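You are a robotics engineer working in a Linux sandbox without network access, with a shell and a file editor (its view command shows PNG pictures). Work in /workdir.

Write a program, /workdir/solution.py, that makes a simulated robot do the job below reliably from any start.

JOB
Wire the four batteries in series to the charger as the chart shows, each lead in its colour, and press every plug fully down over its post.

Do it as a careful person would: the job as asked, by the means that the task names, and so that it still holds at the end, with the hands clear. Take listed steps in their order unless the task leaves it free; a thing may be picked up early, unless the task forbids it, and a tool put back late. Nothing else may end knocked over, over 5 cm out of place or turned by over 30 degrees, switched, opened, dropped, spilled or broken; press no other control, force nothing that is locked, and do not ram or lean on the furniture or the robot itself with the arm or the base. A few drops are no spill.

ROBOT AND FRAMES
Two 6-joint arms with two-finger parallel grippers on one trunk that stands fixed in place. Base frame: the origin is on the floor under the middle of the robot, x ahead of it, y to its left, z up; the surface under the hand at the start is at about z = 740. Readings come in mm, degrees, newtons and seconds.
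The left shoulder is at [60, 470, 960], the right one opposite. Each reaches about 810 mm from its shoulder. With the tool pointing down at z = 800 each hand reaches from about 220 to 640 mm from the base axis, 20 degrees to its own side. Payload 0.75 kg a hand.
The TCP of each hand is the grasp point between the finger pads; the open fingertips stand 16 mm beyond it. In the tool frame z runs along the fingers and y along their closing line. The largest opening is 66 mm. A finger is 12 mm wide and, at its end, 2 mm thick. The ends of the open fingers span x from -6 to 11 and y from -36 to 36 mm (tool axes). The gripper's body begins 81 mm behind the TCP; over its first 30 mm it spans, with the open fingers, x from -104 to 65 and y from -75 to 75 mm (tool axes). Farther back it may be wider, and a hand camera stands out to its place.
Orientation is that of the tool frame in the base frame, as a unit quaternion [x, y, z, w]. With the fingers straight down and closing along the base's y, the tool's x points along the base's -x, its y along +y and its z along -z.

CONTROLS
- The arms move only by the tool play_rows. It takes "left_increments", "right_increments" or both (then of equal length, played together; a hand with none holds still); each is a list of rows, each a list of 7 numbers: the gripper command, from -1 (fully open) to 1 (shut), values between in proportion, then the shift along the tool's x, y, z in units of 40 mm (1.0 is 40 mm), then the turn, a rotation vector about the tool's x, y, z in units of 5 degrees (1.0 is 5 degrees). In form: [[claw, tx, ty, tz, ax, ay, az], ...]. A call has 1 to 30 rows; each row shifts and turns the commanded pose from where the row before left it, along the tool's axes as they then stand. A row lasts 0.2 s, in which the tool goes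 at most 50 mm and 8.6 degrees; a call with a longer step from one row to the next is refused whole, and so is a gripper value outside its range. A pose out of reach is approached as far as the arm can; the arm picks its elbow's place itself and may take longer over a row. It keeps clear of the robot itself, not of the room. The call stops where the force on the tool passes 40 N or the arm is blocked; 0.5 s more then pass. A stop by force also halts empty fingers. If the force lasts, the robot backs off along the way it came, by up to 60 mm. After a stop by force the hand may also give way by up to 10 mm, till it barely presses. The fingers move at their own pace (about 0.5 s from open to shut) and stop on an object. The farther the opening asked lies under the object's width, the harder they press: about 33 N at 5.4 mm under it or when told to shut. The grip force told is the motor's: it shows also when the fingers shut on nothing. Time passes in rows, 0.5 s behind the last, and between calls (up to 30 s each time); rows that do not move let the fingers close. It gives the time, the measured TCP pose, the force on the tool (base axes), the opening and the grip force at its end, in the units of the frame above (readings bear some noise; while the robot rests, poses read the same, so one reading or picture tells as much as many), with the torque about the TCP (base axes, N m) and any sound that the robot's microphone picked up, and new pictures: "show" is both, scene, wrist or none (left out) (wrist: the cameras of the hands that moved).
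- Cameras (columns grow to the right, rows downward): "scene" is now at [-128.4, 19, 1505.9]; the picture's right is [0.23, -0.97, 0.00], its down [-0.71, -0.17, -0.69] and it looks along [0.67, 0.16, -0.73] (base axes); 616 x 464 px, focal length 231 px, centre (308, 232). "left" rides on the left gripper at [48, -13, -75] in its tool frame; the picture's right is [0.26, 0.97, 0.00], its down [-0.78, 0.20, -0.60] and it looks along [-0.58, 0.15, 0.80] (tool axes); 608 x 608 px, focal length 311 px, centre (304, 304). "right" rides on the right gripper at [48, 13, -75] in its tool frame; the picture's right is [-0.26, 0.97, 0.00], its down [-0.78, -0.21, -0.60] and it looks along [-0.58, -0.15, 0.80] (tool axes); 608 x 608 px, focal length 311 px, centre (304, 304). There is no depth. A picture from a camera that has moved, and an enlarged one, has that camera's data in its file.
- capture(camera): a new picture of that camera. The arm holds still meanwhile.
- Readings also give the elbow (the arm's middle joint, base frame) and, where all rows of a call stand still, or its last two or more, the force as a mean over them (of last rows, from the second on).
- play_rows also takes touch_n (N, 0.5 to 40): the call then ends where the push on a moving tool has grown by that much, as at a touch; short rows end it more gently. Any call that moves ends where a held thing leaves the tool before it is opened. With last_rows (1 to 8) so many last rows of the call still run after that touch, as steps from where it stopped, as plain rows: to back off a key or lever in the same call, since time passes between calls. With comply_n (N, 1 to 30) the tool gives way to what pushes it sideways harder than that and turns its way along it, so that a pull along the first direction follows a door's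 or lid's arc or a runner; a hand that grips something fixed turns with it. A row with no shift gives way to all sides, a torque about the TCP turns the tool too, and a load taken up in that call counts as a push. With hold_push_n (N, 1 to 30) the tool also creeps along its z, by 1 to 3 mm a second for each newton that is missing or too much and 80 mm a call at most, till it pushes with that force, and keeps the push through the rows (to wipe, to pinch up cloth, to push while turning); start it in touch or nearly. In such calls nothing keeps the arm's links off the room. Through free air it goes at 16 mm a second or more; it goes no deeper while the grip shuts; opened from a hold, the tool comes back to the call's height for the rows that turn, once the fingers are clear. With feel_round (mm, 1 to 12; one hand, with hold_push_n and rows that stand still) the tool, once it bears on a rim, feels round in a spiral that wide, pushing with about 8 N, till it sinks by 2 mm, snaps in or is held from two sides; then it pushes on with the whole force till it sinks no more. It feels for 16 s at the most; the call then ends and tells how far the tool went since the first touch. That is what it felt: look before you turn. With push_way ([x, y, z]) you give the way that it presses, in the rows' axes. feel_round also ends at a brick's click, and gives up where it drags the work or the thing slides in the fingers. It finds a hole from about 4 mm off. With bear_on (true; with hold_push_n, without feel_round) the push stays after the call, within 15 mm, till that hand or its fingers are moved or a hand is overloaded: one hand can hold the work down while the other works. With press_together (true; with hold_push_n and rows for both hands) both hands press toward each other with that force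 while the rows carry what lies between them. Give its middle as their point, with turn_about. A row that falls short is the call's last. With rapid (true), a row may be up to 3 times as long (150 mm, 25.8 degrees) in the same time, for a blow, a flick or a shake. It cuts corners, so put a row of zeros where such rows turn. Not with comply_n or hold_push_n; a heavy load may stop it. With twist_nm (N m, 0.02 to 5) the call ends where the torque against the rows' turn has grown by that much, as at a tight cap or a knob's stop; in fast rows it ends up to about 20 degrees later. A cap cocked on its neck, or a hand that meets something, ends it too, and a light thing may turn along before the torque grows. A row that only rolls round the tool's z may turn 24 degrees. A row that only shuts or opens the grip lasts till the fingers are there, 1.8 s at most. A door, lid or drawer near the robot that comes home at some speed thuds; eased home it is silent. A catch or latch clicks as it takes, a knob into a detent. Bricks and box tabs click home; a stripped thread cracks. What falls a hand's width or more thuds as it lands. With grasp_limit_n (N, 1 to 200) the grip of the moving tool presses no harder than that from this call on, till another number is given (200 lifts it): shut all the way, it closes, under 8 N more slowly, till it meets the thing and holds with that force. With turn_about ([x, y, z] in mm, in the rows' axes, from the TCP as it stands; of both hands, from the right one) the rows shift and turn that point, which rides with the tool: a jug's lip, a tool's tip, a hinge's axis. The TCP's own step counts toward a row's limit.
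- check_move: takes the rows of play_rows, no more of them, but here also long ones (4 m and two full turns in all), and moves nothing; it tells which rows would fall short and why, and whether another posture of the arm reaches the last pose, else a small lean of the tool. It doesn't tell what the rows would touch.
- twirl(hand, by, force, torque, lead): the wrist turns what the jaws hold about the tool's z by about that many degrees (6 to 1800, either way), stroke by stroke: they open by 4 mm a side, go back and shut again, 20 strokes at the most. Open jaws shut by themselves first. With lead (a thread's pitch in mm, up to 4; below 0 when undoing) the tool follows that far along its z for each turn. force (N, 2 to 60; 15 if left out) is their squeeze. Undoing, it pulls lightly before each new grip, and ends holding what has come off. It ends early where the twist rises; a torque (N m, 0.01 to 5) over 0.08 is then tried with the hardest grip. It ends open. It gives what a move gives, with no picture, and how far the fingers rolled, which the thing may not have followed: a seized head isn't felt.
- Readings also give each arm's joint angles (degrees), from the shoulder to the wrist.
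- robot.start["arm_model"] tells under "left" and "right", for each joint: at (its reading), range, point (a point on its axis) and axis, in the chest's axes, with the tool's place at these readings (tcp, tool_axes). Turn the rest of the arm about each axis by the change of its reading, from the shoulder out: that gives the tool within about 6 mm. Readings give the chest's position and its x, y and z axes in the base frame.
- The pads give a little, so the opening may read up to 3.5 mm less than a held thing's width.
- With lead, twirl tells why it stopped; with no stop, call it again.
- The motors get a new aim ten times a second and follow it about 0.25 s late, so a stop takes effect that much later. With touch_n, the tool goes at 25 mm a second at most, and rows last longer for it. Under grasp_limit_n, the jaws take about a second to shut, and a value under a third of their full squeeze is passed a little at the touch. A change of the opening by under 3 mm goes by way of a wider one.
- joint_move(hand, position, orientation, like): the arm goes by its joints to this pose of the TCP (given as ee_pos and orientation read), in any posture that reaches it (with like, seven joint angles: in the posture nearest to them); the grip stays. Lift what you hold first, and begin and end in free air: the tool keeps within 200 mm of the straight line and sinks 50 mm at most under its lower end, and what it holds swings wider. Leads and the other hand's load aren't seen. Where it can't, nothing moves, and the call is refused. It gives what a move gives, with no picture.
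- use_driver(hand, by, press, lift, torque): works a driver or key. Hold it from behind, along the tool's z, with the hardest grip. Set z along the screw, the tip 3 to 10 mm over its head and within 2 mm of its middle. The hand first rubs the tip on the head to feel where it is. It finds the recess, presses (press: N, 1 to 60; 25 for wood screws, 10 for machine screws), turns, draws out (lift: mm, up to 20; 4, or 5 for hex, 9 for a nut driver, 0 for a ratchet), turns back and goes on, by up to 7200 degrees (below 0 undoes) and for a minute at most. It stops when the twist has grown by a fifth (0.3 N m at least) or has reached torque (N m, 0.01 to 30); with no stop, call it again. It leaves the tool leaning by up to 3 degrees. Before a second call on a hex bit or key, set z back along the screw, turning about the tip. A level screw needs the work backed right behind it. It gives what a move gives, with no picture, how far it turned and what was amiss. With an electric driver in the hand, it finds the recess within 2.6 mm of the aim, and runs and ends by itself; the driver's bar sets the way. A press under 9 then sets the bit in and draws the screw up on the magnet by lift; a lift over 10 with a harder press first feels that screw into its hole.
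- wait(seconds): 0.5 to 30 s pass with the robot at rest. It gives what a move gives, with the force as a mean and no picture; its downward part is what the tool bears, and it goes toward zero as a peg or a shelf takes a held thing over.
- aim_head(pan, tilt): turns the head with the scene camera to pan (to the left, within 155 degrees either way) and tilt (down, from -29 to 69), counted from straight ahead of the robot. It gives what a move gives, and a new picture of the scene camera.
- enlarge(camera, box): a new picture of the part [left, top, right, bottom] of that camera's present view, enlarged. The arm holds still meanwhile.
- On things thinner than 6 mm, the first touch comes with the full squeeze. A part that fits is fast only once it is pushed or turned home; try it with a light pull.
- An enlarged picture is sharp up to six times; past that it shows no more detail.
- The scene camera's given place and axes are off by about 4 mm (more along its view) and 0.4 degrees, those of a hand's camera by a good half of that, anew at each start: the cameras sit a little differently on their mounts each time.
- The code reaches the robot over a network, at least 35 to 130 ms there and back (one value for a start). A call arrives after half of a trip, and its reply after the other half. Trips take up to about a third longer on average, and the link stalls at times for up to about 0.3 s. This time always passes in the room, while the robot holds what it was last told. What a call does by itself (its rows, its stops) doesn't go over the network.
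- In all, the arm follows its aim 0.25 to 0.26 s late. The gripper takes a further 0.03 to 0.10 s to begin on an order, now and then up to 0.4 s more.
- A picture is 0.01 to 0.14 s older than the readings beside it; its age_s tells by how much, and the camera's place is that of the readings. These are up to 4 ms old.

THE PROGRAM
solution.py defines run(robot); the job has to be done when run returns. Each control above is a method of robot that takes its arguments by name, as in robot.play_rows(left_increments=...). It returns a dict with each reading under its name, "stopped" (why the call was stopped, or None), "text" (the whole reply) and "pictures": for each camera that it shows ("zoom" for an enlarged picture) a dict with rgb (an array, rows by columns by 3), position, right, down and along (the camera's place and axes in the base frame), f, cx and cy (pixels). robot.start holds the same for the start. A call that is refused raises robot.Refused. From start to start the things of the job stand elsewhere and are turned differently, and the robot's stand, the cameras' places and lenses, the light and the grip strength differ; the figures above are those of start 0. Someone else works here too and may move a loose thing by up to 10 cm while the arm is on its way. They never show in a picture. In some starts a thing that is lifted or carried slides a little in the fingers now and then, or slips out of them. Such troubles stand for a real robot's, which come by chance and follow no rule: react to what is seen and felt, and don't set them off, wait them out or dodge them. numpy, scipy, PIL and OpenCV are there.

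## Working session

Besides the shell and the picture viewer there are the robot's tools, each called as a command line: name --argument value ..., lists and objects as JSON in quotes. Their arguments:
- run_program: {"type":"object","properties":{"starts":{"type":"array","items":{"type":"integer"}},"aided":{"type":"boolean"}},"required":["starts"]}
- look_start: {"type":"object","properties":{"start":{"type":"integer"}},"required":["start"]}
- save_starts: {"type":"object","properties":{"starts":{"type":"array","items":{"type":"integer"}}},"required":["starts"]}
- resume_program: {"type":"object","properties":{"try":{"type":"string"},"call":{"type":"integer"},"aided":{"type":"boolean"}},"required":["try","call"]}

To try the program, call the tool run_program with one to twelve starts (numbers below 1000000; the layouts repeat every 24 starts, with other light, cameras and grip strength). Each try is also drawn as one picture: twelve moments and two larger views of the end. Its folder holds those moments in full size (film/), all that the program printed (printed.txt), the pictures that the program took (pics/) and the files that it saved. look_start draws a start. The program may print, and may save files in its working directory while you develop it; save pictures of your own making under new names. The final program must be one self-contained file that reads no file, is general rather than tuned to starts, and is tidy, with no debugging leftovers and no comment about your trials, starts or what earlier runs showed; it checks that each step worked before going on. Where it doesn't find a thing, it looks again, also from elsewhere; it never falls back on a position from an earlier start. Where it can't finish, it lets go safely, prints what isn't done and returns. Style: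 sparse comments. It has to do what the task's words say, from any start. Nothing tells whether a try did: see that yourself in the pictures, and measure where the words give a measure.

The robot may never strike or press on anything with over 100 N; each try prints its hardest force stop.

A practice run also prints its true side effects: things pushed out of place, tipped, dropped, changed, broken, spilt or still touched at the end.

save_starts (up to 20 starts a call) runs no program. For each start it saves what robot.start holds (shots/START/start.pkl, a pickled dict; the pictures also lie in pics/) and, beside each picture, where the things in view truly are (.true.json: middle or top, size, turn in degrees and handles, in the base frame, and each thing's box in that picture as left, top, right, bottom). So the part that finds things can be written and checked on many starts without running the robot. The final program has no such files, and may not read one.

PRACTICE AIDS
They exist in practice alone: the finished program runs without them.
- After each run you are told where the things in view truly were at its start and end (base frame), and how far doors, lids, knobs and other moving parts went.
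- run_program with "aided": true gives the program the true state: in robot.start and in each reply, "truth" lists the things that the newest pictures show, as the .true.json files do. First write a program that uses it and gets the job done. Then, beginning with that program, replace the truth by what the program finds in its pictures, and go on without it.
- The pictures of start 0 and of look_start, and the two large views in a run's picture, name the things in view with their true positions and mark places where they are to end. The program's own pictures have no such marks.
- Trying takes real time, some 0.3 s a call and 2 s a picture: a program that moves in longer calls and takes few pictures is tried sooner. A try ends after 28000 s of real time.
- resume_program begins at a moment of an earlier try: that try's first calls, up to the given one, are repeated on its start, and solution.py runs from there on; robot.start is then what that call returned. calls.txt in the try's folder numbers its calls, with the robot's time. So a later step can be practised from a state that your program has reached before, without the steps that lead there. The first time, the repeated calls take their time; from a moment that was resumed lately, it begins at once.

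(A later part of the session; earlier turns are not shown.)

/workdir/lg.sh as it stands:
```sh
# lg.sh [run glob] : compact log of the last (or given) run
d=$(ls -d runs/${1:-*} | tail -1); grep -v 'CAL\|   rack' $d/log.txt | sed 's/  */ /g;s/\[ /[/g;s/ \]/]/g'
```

```bash
cd /workdir && cat plan.py
```

```text
# ---------------------------------------------------------------- planning

def side_grip(azimuth, tilt):
    """The fingers' frame in that of a plug which they hold by its sides, and the cost of that grip."""
    R, aside = ori(azimuth, tilt), abs(wrap(2 * azimuth)) / 2
    if aside <= 30:
        height, depth, cost = 3, 7 + 3.5 * ramp(abs(tilt), 25, 40), (aside / 40) ** 2
    else:  # the boot is under a finger, so only the plug's top can be held
        height, depth, cost = 4.3 + 4.7 * abs(R[2, 2]) + 5 * abs(R[2, 0]), 11, 3
    return frame(R, UP * height - depth * R[:, 2]), cost + min(((tilt - 30) / 22) ** 2, 2 + abs(tilt - 30) / 30)


def fine_grips():
    """The grips with which a plug can go onto a post, their costs, and how it leans with each when stood on the table."""
    found = []
    for azimuth, tilt in product(range(0, 360, 10), range(-50, 66, 5)):
        grip, cost = side_grip(azimuth, tilt)
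        lean = np.clip(tilt - np.clip(tilt, -22, 35), -22, 22)
        R = Rot.from_rotvec(lean * grip[:3, 1], degrees=True).as_matrix()
        found.append((grip, cost, frame(R, UP * (1 + abs(lean) / 7))))
    return map(np.array, zip(*found))


def rough_grips():
    """Grips that only serve to move a plug: those from the sides and below, and those by its two ends."""
    sides = [side_grip(azimuth, tilt)[0] for azimuth, tilt in product(range(0, 360, 15), range(-180, 180, 15))
             if abs(tilt) > 55 and (abs(tilt) <= 105 or abs(wrap(2 * azimuth)) <= 60)]
    ends = [frame(ori(azimuth, 90)) @ turned(roll, (0, 0, -9)) for azimuth in range(0, 360, 10) for roll in (-90, 90)]
    return np.array(sides + ends)


GRIPS, GRIP_COST, LEANS = fine_grips()
ROUGH = rough_grips()
# How a plug may be turned when it is let go on the table, upright or on its side, and the cost of that.
RESTS = [(turned(0, back=rise) @ frame(Rot.from_euler('X', roll, degrees=True).as_matrix()),
          4 * (abs(roll) > 45) + abs(rise) / 20 + abs(roll - round(roll / 90) * 90) / 20)
         for roll in (0, -20, 20, -90, 90, -70, 70, -115, 115) for rise in (0, -20, 20, 45) if rise < 45 or abs(roll) > 45]
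AROUND = np.arange(-180, 180, 10)
LANDING = 197.0  # this far from a post the free plug of a lead is set down,
LAID = 160.0  # and to about this distance it is drawn
SKEWS = (-45, 45)  # the boot on the post is turned so far from that way, to tip the free plug to a known side
LYING = ((21, 25), (30, 58), (37, 10), (54, 10), (75, 5))  # how it may then lie: turn of its top, rise of its boot
STOOD = 172.0  # this far from the post it stands upright
HANG = 270.0  # a plug this high above the table has its mate hanging free,
OVERHANG = 50.0  # this far out along the boot
TIPS = np.vstack([P[:4] * (1 - t) + P[4:] * t for P in fingers(OPEN) + fingers(21) for t in (0, 0.3)])
BODY = np.vstack([P[:4] * (1 - t) + P[4:] * t for P in fingers(OPEN) for t in (0.65, 1)] + fingers(OPEN, FINGER_ROOT)
                 + [lattice(-15, 15, -75, 75, -77, -77), lattice(35, 65, -30, 30, -79, -79),
                    lattice(65, 65, -30, 30, -110, -110), lattice(-115, -60, -21, 21, -95, -95),
                    lattice(-115, -115, -21, 21, -135, -135), box(-30, 30, -30, 30, -175, -135)])
JAW = lattice(0, 0, -24, 24, 15, 15, 8)


def yaw(T):
    """Which way a plug's boot would point if it were stood up."""
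    return heading(swing(T[:3, 2], UP) @ T[:3, 0])


def placed(poses, P):
    return P @ np.swapaxes(poses[:, :3, :3], 1, 2) + poses[:, None, :3, 3]


def likeness(poses, T):
    """3 for a pose that is turned as T is, 2.7 at about 30 degrees from it."""
    return np.einsum('nij,ij->n', poses[:, :3, :3], T[:3, :3])


def from_cables(P, plugs):
    """How far, seen from above, each point is from the cables of the plugs."""
    cables = np.vstack([p.cable for p in plugs if p.mate] + [np.full(3, 1e4)])
    return norm((P[..., None, :] - cables)[..., :2]).min(-1)


def landings(anchor, skew):
    """The poses that the free plug may come to rest in, given the plug on the post."""
    side, way = np.sign(skew), heading(anchor[:3, 0]) - 0.82 * skew
    if not skew:
        return [turned(way + 180, (*(anchor[:3, 3] + STOOD * toward(way))[:2], TABLE + 15))]
    poses = []
    for turn, rise in LYING:
        z, x = toward(way + side * turn), turned(way + side * (turn + 90), back=rise)[:3, 0]
        poses.append(frame(np.column_stack([x, np.cross(z, x), z]), (*(anchor[:3, 3] + LAID * toward(way))[:2], TABLE + 11)))
    return poses


class Plan:
    """One pick and place, to a post or to the table. goal is the plug's pose at the end, landing its mate's place."""

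    def __init__(self, cost, arm=None, plug=None, grip=None, goal=None, post=None, landing=None):
        self.cost, self.arm, self.plug, self.grip = cost, arm, plug, grip
        self.goal, self.post, self.landing = goal, post, landing
        self.caught = False  # whether another lead has to be shaken off

    def route(self, start, held):
        """The hand's way from having lifted the plug to holding it above its goal."""
        if self.landing is not None:
            return self.laying(start, held)
        if self.post:
            return self.circling(start, shifted(self.goal, UP * 70) @ inv(held))
        return self.arm.sweep(start, shifted(self.goal, UP * 30) @ inv(held))

    def laying(self, start, held):
        """Lift the lead till its free plug hangs, set that down and draw it along."""
        arm, plug = self.arm, self.plug
        tail = plug.mate.at if plug.mate else np.array([EDGE + 10, plug.at[1], TABLE])
        back = unit((plug.at - tail) * [1, 1, 0])
        radius = min(norm(plug.at - tail), 205)
        rise = [tail + radius * (back * np.cos(a) + UP * np.sin(a)) for a in np.radians((25, 42, 60, 77))]
        rise = [p for p in rise if p[2] > start[2, 3]] + [np.append((tail + 45 * back)[:2], TABLE + HANG)]
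        lift = [arm.within_reach(frame(start[:3, :3], p)) for p in rise]
        boot = toward(yaw(self.goal))
        over = (self.landing - OVERHANG * boot)[:2]
        end = self.goal[:3, 3] + (20 * boot + 40 * UP if self.post else 20 * UP)
        way = [*np.linspace((*over, TABLE + HANG), (*over, TABLE + 205), 6), *np.linspace((*over, TABLE + 205), end, 10)]
        down = [arm.within_reach(frame(self.goal[:3, :3], p) @ inv(held)) for p in way]
        return lift + arm.sweep(lift[-1], down[0]) + down[:1] * 4 + down

    def circling(self, start, end):
        """Take a lead's second plug up and round the first."""
        arm, anchor = self.arm, self.plug.anchor
        out, to = start[:3, 3] - anchor, end[:3, 3] - anchor
        way = unit(out * [1, 1, 0])
        lift = [frame(start[:3, :3], anchor + way * min(s, out @ way) + UP * h) for s, h in ((160, -10), (125, 80))]
        lift = [arm.within_reach(T) for T in lift if T[2, 3] > start[2, 3]] or [start]
        out = lift[-1][:3, 3] - anchor

        def track(t):
            flat = toward(heading(out) + t * wrap(heading(to) - heading(out)))
            return anchor + flat * ((1 - t) * norm(out[:2]) + t * norm(to[:2])) + UP * ((1 - t) * out[2] + t * to[2])

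        return lift + arm.sweep(lift[-1], end, track)


def cheapest(plans):
    return min(plans, key=lambda plan: plan.cost, default=Plan(np.inf))


class Planner:
    def __init__(self, arms, rack):
        self.arms, self.rack = arms, rack
        self.plugs, self.tables = [], {}
        self.laid = {post: [] for post in POSTS}  # the ways in which a lead has already been laid from each post
        self.forgive()

    def forgive(self):
        self.failed, self.stood = [], 0

    def blame(self, arm, grips):
        """What the grips cost for being like one that has failed."""
        return sum(2 * ramp(likeness(grips, plan.grip), 2.7, 3) for plan in self.failed if plan.arm is arm)

    def update(self, plugs):
        if [p for p in plugs if p.post] != self.posted():
            self.tables = {}
        self.plugs = plugs

    def post(self, name):
        return apply(self.rack, (*POSTS[name], SEAT))

    def posted(self, but=None):
        return [p for p in self.plugs if p.post and p is not but]

    def loose(self, but):
        """The plugs on the table, but for those of one lead."""
        return [p for p in self.plugs if not p.post and p not in (but, but.mate)]

    def room(self, P, plugs=(), blocks=BLOCKS):
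        """Distance of points from the table, the rack and the plugs."""
        Q = apply(inv(self.rack), P).astype(np.float32)
        d = np.full(Q.shape[:-1], np.inf)
        for block in blocks.astype(np.float32):
            d = np.minimum(d, norm(np.maximum(np.maximum(block[::2] - Q, Q - block[1::2]), 0)))
        for plug in plugs:
            for ball in plug.balls():
                d = np.minimum(d, norm(P - ball[:3]) - ball[3])
        return d

    def nearness(self, hands, plugs, blocks=BLOCKS):
        cost = np.zeros(len(hands))
        for P, least, enough in ((TIPS, 0.01, 3), (BODY, 4, 18)):
            ok = np.isfinite(cost)
            if ok.any():
                near = [p for p in plugs if norm(hands[ok, :3, 3] - p.at).min() < norm(P).max() + 50]
                d = self.room(placed(hands[ok], P), near, blocks).min(1)
                cost[ok] += np.where(d > least, 4 * ramp(d, enough, least) ** 2, np.inf)
        return cost

    def risk(self, arm, hands, plugs):
        """Cost of hand poses: it grows near joint limits and near things."""
        margin = arm.margin(hands)
        cost = np.where(margin > 0, 3 * ramp(margin, 14, 0) ** 2 + 4 * ramp(margin, 4, 0), np.inf)
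        cost[margin > 0] += self.nearness(hands[margin > 0], plugs)
        return cost

    def access(self, arm, hands, plugs):
        """The same for poses that are reached and left along the fingers."""
        cost = np.where(hands[:, 2, 2] < -0.4, 0, np.inf)
        for height in (0, 25, 48, 70):
            ok = np.isfinite(cost)
            if not ok.any():
                break
            T = hovering(hands[ok], height)
            if height:
                free = self.room(placed(T, BODY), plugs).min(1) > 5
                if height < 70:
                    free &= np.minimum(arm.margin(T), arm.margin(frame(p=UP * 0.73 * height) @ hands[ok])) > 0
                cost[ok] += np.where(free, 0, np.inf)
            else:
                cost[ok] = self.risk(arm, T, plugs)
        return cost

    def crowding(self, hands, others):
        """Cost of hand poses near loose plugs, or with the cable of one between the fingers."""
        cost = self.nearness(hands, others, BLOCKS[:0])
        if len(hands):
            jaws = placed(hands, JAW)
            cost += 10 * ramp(from_cables(jaws, others).min(1), 16, 8) * ramp(jaws[..., 2].min(1) - TABLE, 22, 14)
        return cost

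    def grasp(self, arm, hands, plugs, cable=None):
        """Cost of taking hold at these hand poses, where a cable may arch overhead."""
        cost = self.access(arm, hands, plugs)
        ok = np.isfinite(cost)
        if cable is not None and ok.any():
            P = (cable[2::3] - hands[ok, None, :3, 3]) @ hands[ok, :3, :3]
            cost[ok] += 4 * ramp(norm(P[:, :, None] - BODY).min((1, 2)), 22, 10)
        return cost

    def take(self, arm, plug, grips=GRIPS, costs=GRIP_COST):
        """Cost of each grip on a plug where it is; the one that the hand is ready for comes cheaper."""
        hands, mate, others = plug.pose @ grips, plug.mate, self.loose(plug)
        cable = None if plug.anchor is None else arch(plug.pose, mate.pose)
        cost = costs + self.grasp(arm, hands, self.posted(plug) + [mate] * bool(mate), cable) + self.blame(arm, grips)
        ok = np.isfinite(cost)
        cost[ok] += self.crowding(hands[ok], others)
        if mate and not mate.post:  # as it tips over, the trailing plug can hook a cable at its foot
            cost += 7 * ramp(from_cables(mate.at, others), 26, 18)
        if norm(arm.hand[:3, 3] - plug.at) < 110:
            cost -= 0.8 * ramp(likeness(hands, arm.hand), 2.5, 3)
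        return cost

    def put(self, arm, post):
        """Cost of holding a plug on a post, by the way its boot points and by grip, and the wrist's winding."""
        if (arm, post) not in self.tables:
            hands = np.array([turned(a, self.post(post)) for a in AROUND])[:, None] @ GRIPS[None]
            cost = self.risk(arm, hands, [p for p in self.posted() if p.post != post])
            cost[arm.margin(frame(p=UP * 70) @ hands) < 0] = np.inf
            cost += 6 * ramp(GRIPS[:, 2, 0], -0.2, 0.2) + np.where(GRIPS[:, 2, 0] > 0.2, np.inf, 0)  # fingers hide the post
            ok = np.isfinite(cost)
            cameras = (hands[ok] @ inv(arm.tips) @ arm.camera)[:, None, :3, :]
            rays = apply(self.rack, lattice(-55, 55, -176, 176, TOP, TOP)) - UP * 25 - cameras[..., 3]
            in_view = np.sum(unit(rays) * cameras[..., 2], -1) > 0.72
            cost[ok] += 5 * ramp(np.sum(in_view * ramp(norm(rays), 330, 150), -1), 14, 2)
            self.tables[arm, post] = cost, arm.winding(hands)
        return self.tables[arm, post]

    def closing(self, arm, pose, anchor, post):
        """Cost of bringing a lead's second plug from pose to a post, the first being home at anchor."""
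        cost, winding = self.put(arm, post)
        before, after = heading(anchor[:3, 3] - pose[:3, 3]), heading(anchor[:3, 3] - self.post(post))
        bow = wrap(AROUND - after)
        natural = wrap(after - before) + bow - wrap(yaw(pose) - before)
        best_bow = np.clip(-wrap(yaw(anchor) - after - 180), -55, 55)
        # The wrist has to turn the way that does not wind the cable up.
        unwound = abs(winding - arm.winding(pose @ GRIPS) - natural[:, None]) < 150
        return np.where(unwound, cost + (((bow - best_bow) / 45) ** 2)[:, None], np.inf)

    def second(self, plug, post):
        plans = []
        for arm in self.arms:
            cost = self.take(arm, plug) + self.closing(arm, plug.pose, plug.mate.pose, post)
            a, g = np.unravel_index(cost.argmin(), cost.shape)
            plans.append(Plan(cost[a, g], arm, plug, GRIPS[g], turned(AROUND[a], self.post(post)), post))
        return cheapest(plans)

    def chances(self, post, other, skew):
        """The best hand poses for taking a free plug on to the other post, and their cost.

        They are given for each way that the boot on the first post may point, and each of its landings.
        """
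        if (post, other, skew) not in self.tables:
            arms = [arm for arm in self.arms if self.put(arm, other)[0].min() < 12]
            table = self.tables[post, other, skew] = {}
            for i, boot in enumerate(AROUND):
                anchor = turned(boot, self.post(post))
                poses = landings(anchor, skew)
                spot = poses[0][:3, 3]
                if arms and self.room(spot + UP * 70, (), BLOCKS[:5]) > 48 and spot[0] < self.rack[0, 3]:
                    plugs = [p for p in self.posted() if p.post != post] + [Plug(None, anchor)]
                    costs = GRIP_COST + [np.min([self.grasp(arm, pose @ GRIPS, plugs, arch(pose, anchor))
                                                 + self.closing(arm, pose, anchor, other).min(0) for arm in arms], 0)
                                         for pose in poses]
                    best = costs.argsort(1)[:, :20]
                    table[i] = np.array(poses)[:, None] @ GRIPS[best], np.take_along_axis(costs, best, 1)
        return self.tables[post, other, skew]

    def outlook(self, post, other, skew, others):
        """For each way that a first plug's boot may point, the likely cost of the second among other loose plugs."""
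        expected = np.full(len(AROUND), np.inf)
        for i, (hands, costs) in self.chances(post, other, skew).items():
            ok, costs = costs < 16, np.minimum(costs, 16)
            costs[ok] += self.crowding(hands[ok], others)
            expected[i] = np.minimum(costs.min(1), 16).mean()
        beside = np.minimum(expected, 14)
        return (4 * expected + np.roll(beside, 1) + np.roll(beside, -1)) / 6

    def clutter(self, P, others):
        """Cost of laying a lead along the points P among other loose plugs."""
        cost = 0.0
        if others:
            cost += 8 * ramp(min(norm((P - p.at)[:, :2]).min() for p in others), 65, 25) ** 2
            cost += 2.5 * ramp(from_cables(P, others).min(), 28, 10)
        return cost + 20 * ramp(P[:, 0].min() - EDGE, 45, 10)

    def first(self, plug, post, other):
        """Bring a lead's first plug to a post, and lay the second where it can be taken next."""
        here, others, plans = self.post(post), self.loose(plug), []
        takes = [self.take(arm, plug) for arm in self.arms]
        for skew in SKEWS:
            draws = [here + np.outer((LAID, LANDING), toward(boot - skew)) for boot in AROUND]
            laying = self.outlook(post, other, skew, others) + [self.clutter(P, others) for P in draws]
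            for azimuth in self.laid[post]:
                laying += 4 * ramp(abs(wrap(AROUND - skew - azimuth)), 25, 5)
            for arm, take in zip(self.arms, takes):
                if (arm, post, skew) not in self.tables:
                    high = np.array([turned(boot, P[1] - OVERHANG * toward(boot) + UP * (HANG - SEAT))
                                     for boot, P in zip(AROUND, draws)])
                    self.tables[arm, post, skew] = 4 * ramp(arm.margin(high[:, None] @ GRIPS[None]), 2, -12)
                cost = take + self.put(arm, post)[0] + self.tables[arm, post, skew] + laying[:, None]
                a, g = np.unravel_index(cost.argmin(), cost.shape)
                plans.append(Plan(cost[a, g], arm, plug, GRIPS[g], turned(AROUND[a], here), post, draws[a][1]))
        return cheapest(plans)

    def stand(self, plug, other):
        """Stand a lead's free plug upright, where it can be taken on to the other post."""
        anchor, others, plans = plug.mate, self.loose(plug), []
        outlooks = self.outlook(anchor.post, other, 0, others)
        for arm in self.arms:
            take = self.take(arm, plug)
            g = np.nonzero(take < 14)[0]
            for a, outlook in zip(AROUND, outlooks):
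                astray = abs(wrap(a - yaw(anchor.pose)))
                if not len(g) or astray > 45 or outlook > 12:
                    continue
                (upright,) = landings(turned(a, anchor.at), 0)
                for twist in (-20, 0, 20):
                    goals = upright @ turned(twist) @ LEANS[g]
                    hands = goals @ GRIPS[g]
                    turn = abs(arm.joints(hands) - arm.joints(plug.pose @ GRIPS[g])).max(1)
                    cost = (take[g] + self.access(arm, hands, self.posted() + others) + 20 * ramp(turn, 110, 190) + outlook
                            + self.clutter(upright[None, :3, 3], others) + (astray / 25) ** 2 + abs(twist) / 20 + 3 * self.stood)
                    plans.append(Plan(cost.min(), arm, plug, GRIPS[g[cost.argmin()]], goals[cost.argmin()]))
        return cheapest(plans)

    def again(self, plug):
        """Press a plug on a post once more."""
        a = abs(wrap(AROUND - yaw(plug.pose))).argmin()
        costs = [GRIP_COST + self.put(arm, plug.post)[0][a] + self.blame(arm, GRIPS) for arm in self.arms]
        return cheapest(Plan(cost.min(), arm, plug, GRIPS[cost.argmin()], plug.pose, plug.post)
                        for arm, cost in zip(self.arms, costs))

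    def aside(self, plug, near):
        """Lay a lead out afresh on a free part of the table near a given point, best with its plugs upright."""
        spots, others = [], self.loose(plug)
        for x, y, a in product(range(345, 446, 25), range(-450, 451, 50), (-110, -90, -70, 70, 90, 110)):
            line = np.array([x, y, TABLE + 15]) + np.outer(np.linspace(0, SPAN, 12), toward(a))
            cost = norm((line.mean(0) - near)[:2]) / 100 + 10 * ramp(self.room(line + UP * 60, (), BLOCKS[:5]).min(), 80, 40)
            spots.append((cost + 2 * self.clutter(line, others), turned(a, line[0])))
        spots = sorted(spots, key=lambda spot: spot[0])[:30]
        grips, costs = np.vstack([GRIPS, ROUGH]), np.append(GRIP_COST, np.full(len(ROUGH), 7))
        plans = []
        for arm in self.arms:
            take = self.take(arm, plug, grips, costs)
            g = take.argsort()[:60]
            for (cost, spot), (rest, unrest) in product(spots, RESTS) if take.min() < np.inf else ():
                goal = spot @ rest
                goal[2, 3] = resting_height(goal) + 1
                hands = goal @ grips[g]
                high = frame(p=spot[:3, 0] * (SPAN - 10) + UP * HANG) @ hands
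                cost += unrest + 6 * (goal[0, 2] > 0.7)  # a plug whose top faces the rack is hard to take again
                if cost + take.min() < cheapest(plans).cost:
                    cost = cost + take[g] + self.access(arm, hands, self.posted(plug) + others) + 4 * ramp(arm.margin(high), 2, -12)
                    plans.append(Plan(cost.min(), arm, plug, grips[g[cost.argmin()]], goal, None, apply(spot, (SPAN + 40, 0, 0))))
        return cheapest(plans)

    def passable(self, plan):
        """Whether the arm can go the whole way without the hand touching the rack or its plugs."""
        start = shifted(plan.plug.pose @ plan.grip, UP * 35)
        path = straight(start, plan.route(start, inv(plan.grip)), 40)
        posted = self.posted(plan.plug)
        log('   route room %.0f' % self.room(placed(path, BODY), posted).min(), 'n', len(path))
        return plan.arm.can_follow(path) and self.room(placed(path, BODY), posted).min() > 2

    def adapt(self, plan):
        """Turn the goal about its post a little, if the way that the plug has come to be held calls for it."""
        turns = np.arange(-48, 49, 8)
        goals = np.array([plan.goal @ turned(a) for a in turns])
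        hands = goals @ inv(plan.arm.held)
        cost = self.risk(plan.arm, hands, self.posted(plan.plug)) + abs(turns) / 10 + 6 * ramp(abs(turns), 24, 48)
        cost += 10 * ramp(plan.arm.margin(frame(p=UP * 60) @ hands), 1, -4)
        log('   adapt', turns[cost.argmin()], '%.1f' % cost.min())
        if cost.min() == np.inf:
            raise Retry(f'the {plan.plug.colour} plug cannot go onto {plan.post} the way it is held')
        plan.goal, plan.grip = goals[cost.argmin()], inv(plan.arm.held)
```

```bash
cd /workdir && ls runs | tail -8 && sh lg.sh 048_start42 | grep -v 'proud\|sink\|tips' | cut -c1-220 | head -230
```

```text
046_start27
047_start22
047_start27
048_start25
048_start40
048_start42
048_start48
048_start71
 6 survey r[518 396]0.79/3~0.9 r[443 190]0.77/2~0.9 y[353 28]0.80/0~1.0 y[399 243]0.80/1~1.0 y[356 -122]0.80/0~0.9 y[392 131]0.80/1~0.9 y[382 -340]0.79/1~0.9 y[429 -85]0.78/1~0.9 b[421 -418]0.75/2~0.9 b[405 -199]0.75/2~0
 6 route room 66 n 72
 6 PLAN right black p[421.1 -417.6 755.3] tilt 2 boot 91/-1 -> 4 - boot -70 lay -115 cost 6.2 grip az 180 tilt 30 [27. 43. 102. -41. 50. 143.]
 8 inspect 0.74 p[421.3 -421.5 752.8] tilt 1 boot 96/0 off [0.2 -3.9 -2.5]
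 8 route room 67 n 71
 9 near 28 66/94 p[421.1 -417.6 755.1] tilt 1 boot 96/1 miss [-3.6 -1.3 -27.1] F [1.7 1.5 2.9] 
 10 near 0 71/111 p[421.1 -417.6 755.1] tilt 1 boot 97/-1 miss [0.8 0.1 -0.3] F [0. 1.9 2.8] 
 11 width 20.9
 12 held [0.7 0. 8.7] [-24.3 0.3 -51.9] 0.80 
 12 adapt 0 0.0
 15 held [0.8 0. 8.4] [-24. 0.2 -52.] 0.80 
 15 foot [5. -17.3 37.] lean [2. 0.1] F [-11.3 -5.1 -0.7]
 16 held [0.9 -0.1 8.4] [-23.4 -0.1 -52.3] 0.80 
 16 foot [-1.2 -3. 24.1] lean [1.1 0.2] F [14.2 7.9 -2.]
 17 held [1.2 0. 8.1] [-21.8 0.2 -53.] 0.78 
 17 foot [-0.5 -1.4 23.2] lean [0.7 -1.5] F [13.1 6.1 -1.1]
 18 held [1.2 -0. 8.1] [-22.2 -0.1 -52.8] 0.71 
 18 foot [0.6 -0.2 17.2] lean [-0.2 0.7] F [-7.8 -4.1 1.]
 19 held [1.5 0.1 7.7] [-20.9 0.3 -53.3] 0.59 
 19 foot [0. 0.5 9.8] lean [-0.1 -0.] F [0.9 0.3 5.6]
 28 posted 4 - [0.2 0.6 -1.8] lean [-0.4 2.1] 42/54 core 0.93
 33 press [-0.7 -0.3 0.1] F [3.7 3.4 17.]
 40 survey r[518 396]0.78/2~0.9 r[443 190]0.77/2~0.9 y[353 28]0.80/0~1.0 y[399 243]0.80/1~1.0 y[356 -122]0.80/0~0.9 y[392 131]0.79/1~0.9 y[429 -85]0.79/1~0.9 y[382 -340]0.78/1~0.9 b[470 -302]0.64/90~0.9
 40 FREE 4 - D 159 az -107 p[469.5 -301.6 751.] tilt 90 boot 35/5 top rel 52 share 0.64 link 0.92
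 40 route room 39 n 31
 40 PLAN right black p[469.5 -301.6 751.] tilt 90 boot 35/5 -> charger - boot 140 cost 4.6 grip az -90 tilt 50 [6. 58. 77. 35. 67. 36.]
 41 inspect 0.65 p[471.7 -301.7 750.8] tilt 90 boot 34/-4 off [2.2 -0.1 -0.2]
 41 route room 33 n 32
 42 near 28 70/102 p[469.5 -301.6 751.] tilt 88 boot 35/-1 miss [8.6 0.1 -25.3] F [-4.5 0.1 3.3] 
 43 near 0 88/132 p[469.5 -301.6 751.] tilt 87 boot 35/-0 miss [0.6 1.4 1.7] F [1.6 0. 3.] 
 44 width 20.6
 45 held [8.3 0.1 15.7] [-42.6 1.6 -38.3] 0.75 
 45 adapt 8 0.8
 47 held [8.3 0.2 15.8] [-42.6 0.9 -38.3] 0.73 
 47 foot [3. 0.5 69.3] lean [1. -1.2] F [9.1 3.1 -2.3]
 48 held [8.3 0.2 15.7] [-42.8 1.5 -38.] 0.57 
 48 foot [-0.6 -2.1 34.6] lean [-0. -0.1] F [0.5 -0.9 4.]
 49 held [8.3 0.2 15.6] [-43. 0.9 -37.8] 0.66 
 49 foot [0.4 -0.7 24.] lean [0.2 0.4] F [-1. -0.5 4.1]
 50 held [8.4 0.2 15.6] [-42.3 1. -38.6] 0.60 
 50 foot [0. -0.5 18.6] lean [0.1 0.2] F [1.9 -0.8 2.6]
 51 held [8.3 0.1 15.9] [-43.9 0.3 -36.8] 0.46 
 51 foot [0.7 0.3 8.3] lean [-0. -0.1] F [-2.4 -1.4 5.3]
 58 posted charger - [1.2 1.2 -0.2] lean [-1.6 -0.6] 49/90 core 1.00
 63 press [-0.4 0.4 0.5] F [-0.6 -0.3 19.6]
 69 survey r[518 396]0.79/3~0.9 r[443 190]0.77/2~0.9 y[353 28]0.80/0~1.0 y[399 243]0.80/1~1.0 y[356 -122]0.79/0~0.9 y[392 131]0.79/1~0.9 y[429 -85]0.79/1~0.9 y[382 -340]0.79/1~0.9
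 69 route room 59 n 40
 69 PLAN right yellow p[356.4 -121.6 755.1] tilt 0 boot -81/-0 -> 3 - boot -100 lay -145 cost 4.7 grip az 180 tilt 30 [41. 44. 100. 51. 28. -106.]
 71 inspect 0.80 p[356.5 -123.7 751.] tilt 1 boot -82/1 off [0.1 -2.1 -4.]
 72 near 28 81/97 p[356.4 -121.6 755.2] tilt 2 boot -81/2 miss [-6.6 -0.6 -27.1] F [-4. -3.8 2.6] 
 73 near 0 85/114 p[356.4 -121.6 755.2] tilt 2 boot -81/2 miss [0.6 -1.2 1.6] F [-2.6 -3.4 4.3] 
 74 width 20.9
 75 held [1.9 0. 8.] [-23.7 0.5 -52.2] 0.73 
 75 adapt 0 0.0
 77 held [2.1 0.1 7.5] [-23.3 0.5 -52.4] 0.75 
 77 foot [-5.6 -22.8 37.] lean [1.2 -0.3] F [-11.1 -7.8 -0.7]
 78 held [2. 0.1 7.6] [-23.4 0.6 -52.3] 0.78 
 78 foot [2.6 -1.4 26.] lean [-0.4 0.1] F [-10.3 -8.6 -0.1]
 79 held [2. 0.1 7.6] [-23.9 -0. -52.1] 0.79 
 79 foot [0.7 1.1 27.3] lean [1.1 0.2] F [-4.3 -3.2 2.2]
 80 held [2.2 0.3 7.2] [-23.1 1.1 -52.4] 0.74 
 80 foot [-0.9 0.7 15.1] lean [-0.7 -0.6] F [13.4 11.3 -2.3]
 81 held [2.2 0.2 7.] [-25.5 0.5 -51.3] 0.73 
 81 foot [1. 1.1 12.8] lean [0.5 2.3] F [-12.1 -10.9 7.1]
 82 held [2. 0. 7.4] [-26.4 -0.6 -50.9] 0.76 
 82 foot [-1.8 2.2 25.] lean [2.1 1.5] F [13. 11.3 -2.1]
 83 held [2. -0. 7.4] [-26.8 -0.9 -50.6] 0.71 
 83 foot [-0.8 0. 25.2] lean [0.1 0.2] F [13.6 10.2 -2.]
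 84 held [1.9 0.1 7.5] [-27.4 -0.1 -50.3] 0.72 
 84 foot [-0.2 0.1 16.2] lean [-0.6 0.9] F [-0.4 1.4 2.8]
 85 held [2.1 0.3 7.2] [-27.8 0.4 -50.1] 0.73 
 85 foot [-1. -0.6 9.4] lean [-0.5 0.4] F [0.5 -1.7 6.6]
 95 posted 3 - [-0.2 0.4 3.9] lean [1.2 4.] 87/104 core 1.00
 100 press [-1.1 0.4 1.6] F [-4.7 -3.2 22.]
 106 survey r[518 396]0.79/3~0.9 r[443 190]0.77/2~0.9 y[353 28]0.80/0~1.0 y[399 243]0.80/1~1.0 y[392 131]0.79/1~0.9 y[429 -85]0.78/1~0.9 y[400 -165]0.68/90~1.0
 106 FREE 3 - D 161 az -137 p[400.5 -165.2 751.] tilt 90 boot -21/11 top rel 25 share 0.68 link 0.97
 106 route room 50 n 41
 106 PLAN right yellow p[400.5 -165.2 751.] tilt 90 boot -21/11 -> 4 + boot -160 cost 7.3 grip az -110 tilt 50 [30. 44. 113. 95. 27. 50.]
 107 inspect 0.69 p[403. -165.8 751.1] tilt 90 boot -23/3 off [2.6 -0.6 0.]
 107 route room 51 n 51
 108 near 28 75/102 p[400.5 -165.2 751.] tilt 89 boot -23/2 miss [8.2 -2.3 -26.] F [-4. -3. 3.7] 
 109 near 0 96/131 p[400.5 -165.2 751.] tilt 87 boot -22/6 miss [-2.2 0.9 -1.7] F [-4.2 -3.3 5.8] 
 110 width 20.0
 111 held [9.8 -0.1 19.5] [-43.6 0.9 -37.1] 0.76 
 111 adapt 0 0.1
 113 held [10.2 0.4 18.1] [-44.2 0.9 -36.5] 0.70 
 113 foot [3.3 -4.6 65.] lean [-0.1 0.9] F [-14.9 -4.7 -0.7]
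 114 held [10.3 0.4 18.3] [-43.8 -0.1 -36.9] 0.71 
 114 foot [-0.1 -2.1 27.2] lean [2. -0.5] F [-5.6 -1.5 2.3]
 115 held [10.1 0.2 19.] [-43.1 -0. -37.8] 0.73 
 115 foot [-2.2 -0.1 17.3] lean [-0.2 -1.1] F [16.9 5.9 -4.1]
 116 held [10.1 0. 19.] [-43. -1. -37.8] 0.77 
 116 foot [0.5 -1. 17.8] lean [1. 0.2] F [17.2 4.5 -3.3]
 117 held [10.1 0.2 19.2] [-43.3 -1.5 -37.5] 0.72 
 117 foot [-0. -0.9 11.1] lean [0.8 0.2] F [12.7 2.8 -0.2]
 125 posted 4 + [-0. -0.9 0.6] lean [0.3 1.4] 94/138 core 1.00
 131 press [-3.2 -0.7 1.3] F [9.1 3. 21.5]
 138 survey r[518 396]0.79/3~0.9 r[443 190]0.77/2~0.9 y[353 28]0.80/0~0.9 y[399 243]0.80/1~0.9 y[392 131]0.80/1~0.9 y[429 -85]0.78/1~0.9
 138 route room 38 n 47
 138 PLAN right yellow p[428.8 -85.5 755.2] tilt 1 boot 96/0 -> 2 - boot -180 lay -135 cost 10.2 grip az -150 tilt 35 [61. 70. 48. -38. 76. 125.]
 140 inspect 0.80 p[430.9 -86.3 750.5] tilt 1 boot 97/1 off [2. -0.8 -4.7]
 141 near 28 81/96 p[428.8 -85.5 755.2] tilt 1 boot 98/1 miss [-4.5 0.5 -28.2] F [0. 1.4 3.3] 
 142 near 0 88/113 p[428.8 -85.5 755.2] tilt 1 boot 97/-1 miss [0.5 1.8 -0.2] F [0.7 1.5 3.6] 
 143 width 21.1
 144 held [0.6 -0.1 10.8] [-27.8 -0.4 -50.1] 0.77 
 144 adapt 8 2.2
 146 held [0.7 -0.1 10.8] [-27.6 -0.2 -50.2] 0.75 
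 146 foot [-13.4 -2.3 40.8] lean [-0.2 -0.8] F [-10.2 -14. -0.8]
 147 held [0.7 -0.1 10.7] [-27.6 -0.3 -50.2] 0.77 
 147 foot [0.4 1.5 31.1] lean [-0. -0.] F [-11. -14.4 -1.3]
 148 held [0.7 -0. 10.7] [-28.7 -0.1 -49.6] 0.75 
 148 foot [1.1 -0.3 26.4] lean [0.7 1.2] F [6.4 8.4 0.]
 149 held [0.9 -0.1 10.4] [-27.7 -0.7 -50.1] 0.69 
 149 foot [-0.1 -0. 11.7] lean [-0.3 -0.9] F [14.6 18.5 -0.8]
 150 held [0.8 -0.1 10.6] [-27.4 -0.7 -50.3] 0.72 
 150 foot [2.6 0.9 12.7] lean [-0.8 -0.6] F [-9.6 -13.3 1.7]
 151 held [1.1 0.1 10.4] [-24.2 0.1 -51.9] 0.77 
 151 foot [0.3 1.1 30.4] lean [-3.3 -1.6] F [3.9 5.1 -3.6]
 151 adapt 0 16.6
 151 margin -1.2493699557085165 [52. 73. 15. -9. 65. 10.] 2/3
 152 held [1. -0.1 10.3] [-26.9 -0.4 -50.6] 0.70 
 152 foot [-1.6 -1.2 24.6] lean [2.4 1.8] F [-10. -13.6 -0.7]
 152 margin -1.1187423231653155 [52. 73. 15. -9. 64. 10.] 0/3
 153 held [0.9 -0.1 10.3] [-27.2 -0.6 -50.4] 0.72 
 153 foot [-0.2 -1.1 13.4] lean [0.9 0.7] F [14.1 18.6 -2.]
 154 held [0.9 -0. 10.3] [-27.1 -0.7 -50.5] 0.72 
 154 foot [-0.1 0. 10.5] lean [-0.5 -0.4] F [11.1 14.8 0.8]
 163 posted 2 - [-0.3 -0.1 2.] lean [0.7 1.2] 85/105 core 1.00
 168 press [-2.6 -0.7 0.] F [-13.6 -17.5 26.4]
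 170 TRAILS [-1.8 -1. -12.1] [13.9 16.7 -1.5]
 174 survey r[518 396]0.79/3~0.9 r[443 190]0.77/2~0.9 y[399 243]0.79/1~1.0 y[352 27]0.78/0~1.0 y[385 -40]0.66/90~0.9
 174 FREE 2 - D 155 az -149 p[384.8 -40.3 751.] tilt 90 boot 86/14 top rel -35 share 0.66 link 0.95
 174 route room 37 n 32
 174 PLAN left yellow p[384.8 -40.3 751.] tilt 90 boot 86/14 -> 3 + boot -160 cost 7.2 grip az 100 tilt 60 [-68. 68. 50. 31. 58. 98.]
 176 inspect 0.70 p[393.7 -39.7 753.7] tilt 90 boot 87/17 off [8.9 0.6 2.7]
 177 near 28 76/102 p[384.8 -40.3 751.] tilt 90 boot 87/17 miss [7.4 -2.7 -29.4] F [-5.4 11.4 3.4] 
 178 near 0 102/137 p[384.8 -40.3 751.] tilt 92 boot 88/16 miss [0.8 1.6 1.] F [-4.7 13.4 3.1] 
 179 width 20.0
 180 held [9.2 -0.3 15.4] [-50.3 0.2 -27.4] 0.73 
 180 adapt 32 11.7
 182 held [9.3 -0.1 15.2] [-50.4 0.1 -27.2] 0.71 
 182 adapt -48 inf
 182 RETRY the yellow plug cannot go onto 3 + the way it is held
 182 margin -1.141023115291091 [-48. 73. 15. 33. 41. -43.] 2/44
 191 survey r[518 396]0.79/3~0.9 r[443 190]0.77/2~0.9 y[399 243]0.80/1~1.0 y[352 27]0.79/0~1.0 y[385 -52]0.76/90~1.0
 191 FREE 2 - D 162 az -145 p[384.6 -51.6 751.] tilt 90 boot 76/76 top rel -48 share 0.76 link 0.96
 191 route room 23 n 37
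 191 PLAN left yellow p[384.6 -51.6 751.] tilt 90 boot 76/76 -> 3 + boot 160 cost 7.2 grip az 170 tilt 55 [-66. 64. 61. 41. 39. 94.]
 193 inspect 0.75 p[394.6 -50.8 752.6] tilt 90 boot 76/77 off [9.9 0.8 1.6]
 194 near 28 77/91 p[384.6 -51.6 751.] tilt 91 boot 80/77 miss [7. 1.8 -27.4] F [-4.6 8.3 3.2] 
 195 near 0 100/118 p[384.6 -51.6 751.] tilt 89 boot 74/78 miss [-1.4 0.2 0.5] F [-4. 7.8 4.2] 
 196 width 20.6
 197 held [3.2 0. 11.5] [-46.3 -0.5 -33.7] 0.81 
 197 adapt -48 inf
 197 RETRY the yellow plug cannot go onto 3 + the way it is held
 205 survey r[518 396]0.78/2~0.9 r[443 190]0.77/2~0.9 y[399 242]0.79/1~1.0 y[352 27]0.79/0~1.0 y[386 -54]0.77/90~1.0
 205 FREE 2 - D 162 az -144 p[385.9 -53.6 751.] tilt 90 boot 77/77 top rel -48 share 0.77 link 0.95
 205 route room 20 n 39
 205 PLAN left yellow p[385.9 -53.6 751.] tilt 90 boot 77/77 -> 3 + boot 160 cost 8.7 grip az 170 tilt 55 [-67. 65. 59. 40. 42. 95.]
 207 inspect 0.77 p[395.8 -52.4 752.4] tilt 90 boot 76/77 off [9.8 1.2 1.4]
 208 near 28 76/91 p[385.9 -53.6 751.] tilt 90 boot 78/77 miss [7.7 3. -27.2] F [-3.9 9.1 3.9] 
 209 near 0 99/118 p[385.9 -53.6 751.] tilt 88 boot 69/78 miss [-0.4 1.4 1.1] F [-5.2 10.4 4.5] 
 210 width 20.8
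 211 held [2.8 0. 10.2] [-46. -0.5 -34.1] 0.76 
 211 adapt -48 inf
 211 RETRY the yellow plug cannot go onto 3 + the way it is held
 219 survey r[518 396]0.79/3~0.9 r[443 190]0.77/2~0.9 y[399 243]0.80/1~1.0 y[352 27]0.79/0~1.0 y[387 -55]0.71/90~0.9
 219 FREE 2 - D 162 az -144 p[386.8 -55.1 751.] tilt 90 boot 78/71 top rel -48 share 0.71 link 0.95
 219 second 11.1 stand 12.7
 219 route room 13 n 17
 219 PLAN right yellow p[386.8 -55.1 751.] tilt 90 boot 78/71 -> [368.5 -45.5 758.9] boot 10 cost 12.7 grip az 160 tilt 55 [68. 57. 76. -52. 45. -68.]
 221 inspect 0.75 p[388.3 -58.4 747.8] tilt 90 boot 77/78 off [1.5 -3.3 -3.2]
 221 route room 19 n 42
 221 PLAN left yellow p[386.8 -55.1 751.] tilt 90 boot 77/78 -> 3 + boot 160 cost 10.5 grip az 170 tilt 55 [-67. 66. 58. 39. 43. 95.]
 225 inspect 0.76 p[396.2 -54.1 753.4] tilt 90 boot 76/77 off [9.4 1. 2.3]
 226 near 28 77/90 p[386.8 -55.1 751.1] tilt 90 boot 76/78 miss [8.8 1.9 -27.7] F [-4.5 10.2 3.3] 
 227 near 0 100/119 p[386.8 -55.1 751.1] tilt 89 boot 72/78 miss [-2.1 1. 1.] F [-5.4 9.1 4.4] 
 228 width 20.9
 229 held [3.7 0. 11.1] [-46.5 -0. -33.5] 0.78 
 229 adapt -48 inf
 229 RETRY the yellow plug cannot go onto 3 + the way it is held
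 237 survey r[518 396]0.79/3~0.9 r[443 190]0.77/2~0.9 y[399 243]0.80/1~1.0 y[352 27]0.79/0~1.0 y[387 -59]0.75/90~1.0
 237 FREE 2 - D 164 az -143 p[387.3 -59.2 751.] tilt 90 boot 75/75 top rel -52 share 0.75 link 0.95
 237 second 13.5 stand 13.2
 237 route room 13 n 18
 237 PLAN right yellow p[387.3 -59.2 751.] tilt 90 boot 75/75 -> [368.5 -45.5 758.9] boot 10 cost 13.2 grip az 160 tilt 55 [68. 56. 78. -54. 43. -61.]
 239 inspect 0.78 p[389.4 -62.4 747.5] tilt 90 boot 75/76 off [2.1 -3.2 -3.5]
 240 near 28 75/90 p[387.3 -59.2 751.] tilt 91 boot 78/72 miss [7.2 2.2 -26.5] F [0.2 0.2 2.8] 
 241 near 0 90/112 p[387.3 -59.2 751.] tilt 88 boot 71/70 miss [-0. -4.8 -2.6] F [-3. -8.4 2.8] 
 242 near 0 89/116 p[387.3 -59.2 751.] tilt 87 boot 67/69 miss [0.1 -1.5 0.4] F [-2.7 -7.2 3.] 
 243 width 20.8
 244 held [2.4 -0.1 10.9] [-46.5 0.7 -33.5] 0.73 
 254 survey r[518 396]0.79/3~0.9 r[443 190]0.77/1~0.9 y[399 243]0.79/1~1.0 y[352 27]0.79/0~1.0 y[372 -42]0.66/90~1.0
 254 FREE 2 - D 167 az -150 p[372.1 -42.3 751.] tilt 90 boot 38/62 top rel -82 share 0.66 link 0.96
 254 second 14.4 stand 19.5
 254 route room 44 n 45
 254 PLAN left yellow p[372.1 -42.3 751.] tilt 90 boot 38/62 -> 3 + boot -180 cost 14.4 grip az 150 tilt 60 [-60. 57. 73. 15. 22. 157.]
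 257 inspect 0.75 p[380.3 -43.8 751.3] tilt 90 boot 40/60 off [8.2 -1.4 0.3]
 258 near 28 77/89 p[372.1 -42.3 751.] tilt 91 boot 43/60 miss [9.9 -1. -25.4] F [-5. 8. 3.1] 
 259 near 0 99/115 p[372.1 -42.3 751.] tilt 91 boot 42/60 miss [1. -1.9 0.4] F [-2.5 4.7 4.3] 
 260 width 21.2
 261 held [2.5 -0.1 10.1] [-49.6 0. -28.8] 0.79 
 261 adapt 8 8.1
 263 held [2.8 -0. 9.8] [-50.1 -0.2 -27.9] 0.72 
 264 held [2.8 -0.1 9.9] [-49.9 -0.1 -28.1] 0.76 
 264 foot [6.7 -6.2 35.6] lean [0.9 1.] F [-10.3 13.1 0.9]
 265 held [2.7 -0. 9.9] [-49.8 -0.6 -28.3] 0.78 
 265 foot [1.4 -1.5 18.8] lean [-1.3 -1.2] F [13.5 -17. -6.5]
 266 held [2.8 -0.1 9.7] [-49.6 -0.3 -28.7] 0.74 
 266 foot [-4.3 -0.4 16.3] lean [0.4 0.7] F [8.7 -10.1 -5.5]
 267 held [2.8 -0. 9.8] [-49.8 -0.2 -28.4] 0.76 
 267 foot [1.4 -3.9 37.5] lean [1.2 0.5] F [2. -2.8 -4.9]
 268 held [2.8 -0.1 9.9] [-49.8 -0.4 -28.3] 0.78 
 268 foot [-1.5 -0.2 23.4] lean [-0.9 -1.4] F [-7.3 9.6 2.1]
 269 held [2.8 -0.1 9.8] [-49.7 -0.3 -28.5] 0.68 
 269 foot [-2.1 -1.5 17.1] lean [0.1 1.] F [12.1 -14.6 -6.9]
 270 held [2.8 -0.1 9.8] [-49.8 -0.3 -28.4] 0.74 
 270 foot [-0.3 -2.7 30.4] lean [0.7 0.1] F [1.1 -2.2 -5.7]
 271 held [2.8 -0.1 9.9] [-49.7 -0.2 -28.4] 0.76 
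 271 foot [-0.7 -1.5 26.3] lean [-0.7 0.3] F [-9.3 13.1 2.7]
 272 held [2.8 -0. 9.9] [-49.8 -0.5 -28.4] 0.78 
 272 foot [-0.4 -0.4 20.1] lean [-0.3 -0.7] F [-7. 9.2 3.]
 273 held [2.8 -0.1 9.8] [-49.7 -0.4 -28.6] 0.68 
 273 foot [-0.2 -1.8 12.8] lean [-0.5 0.9] F [7.7 -12.9 -4.2]
 274 held [2.8 -0.1 9.8] [-49.9 -0.4 -28.1] 0.74 
 274 foot [3.2 0.2 27.2] lean [1.8 -0.5] F [2. -2.2 -6.]
 275 held [2.8 -0. 9.8] [-49.8 -0.1 -28.3] 0.75 
 275 foot [1.6 -1.6 26.5] lean [-0.8 0.5] F [12.2 -15. -5.]
 276 held [2.8 -0.1 9.9] [-49.8 -0.4 -28.3] 0.80 
 276 foot [1.8 -0.4 19.2] lean [-0.7 -0.7] F [-9.6 12.7 2.9]
```

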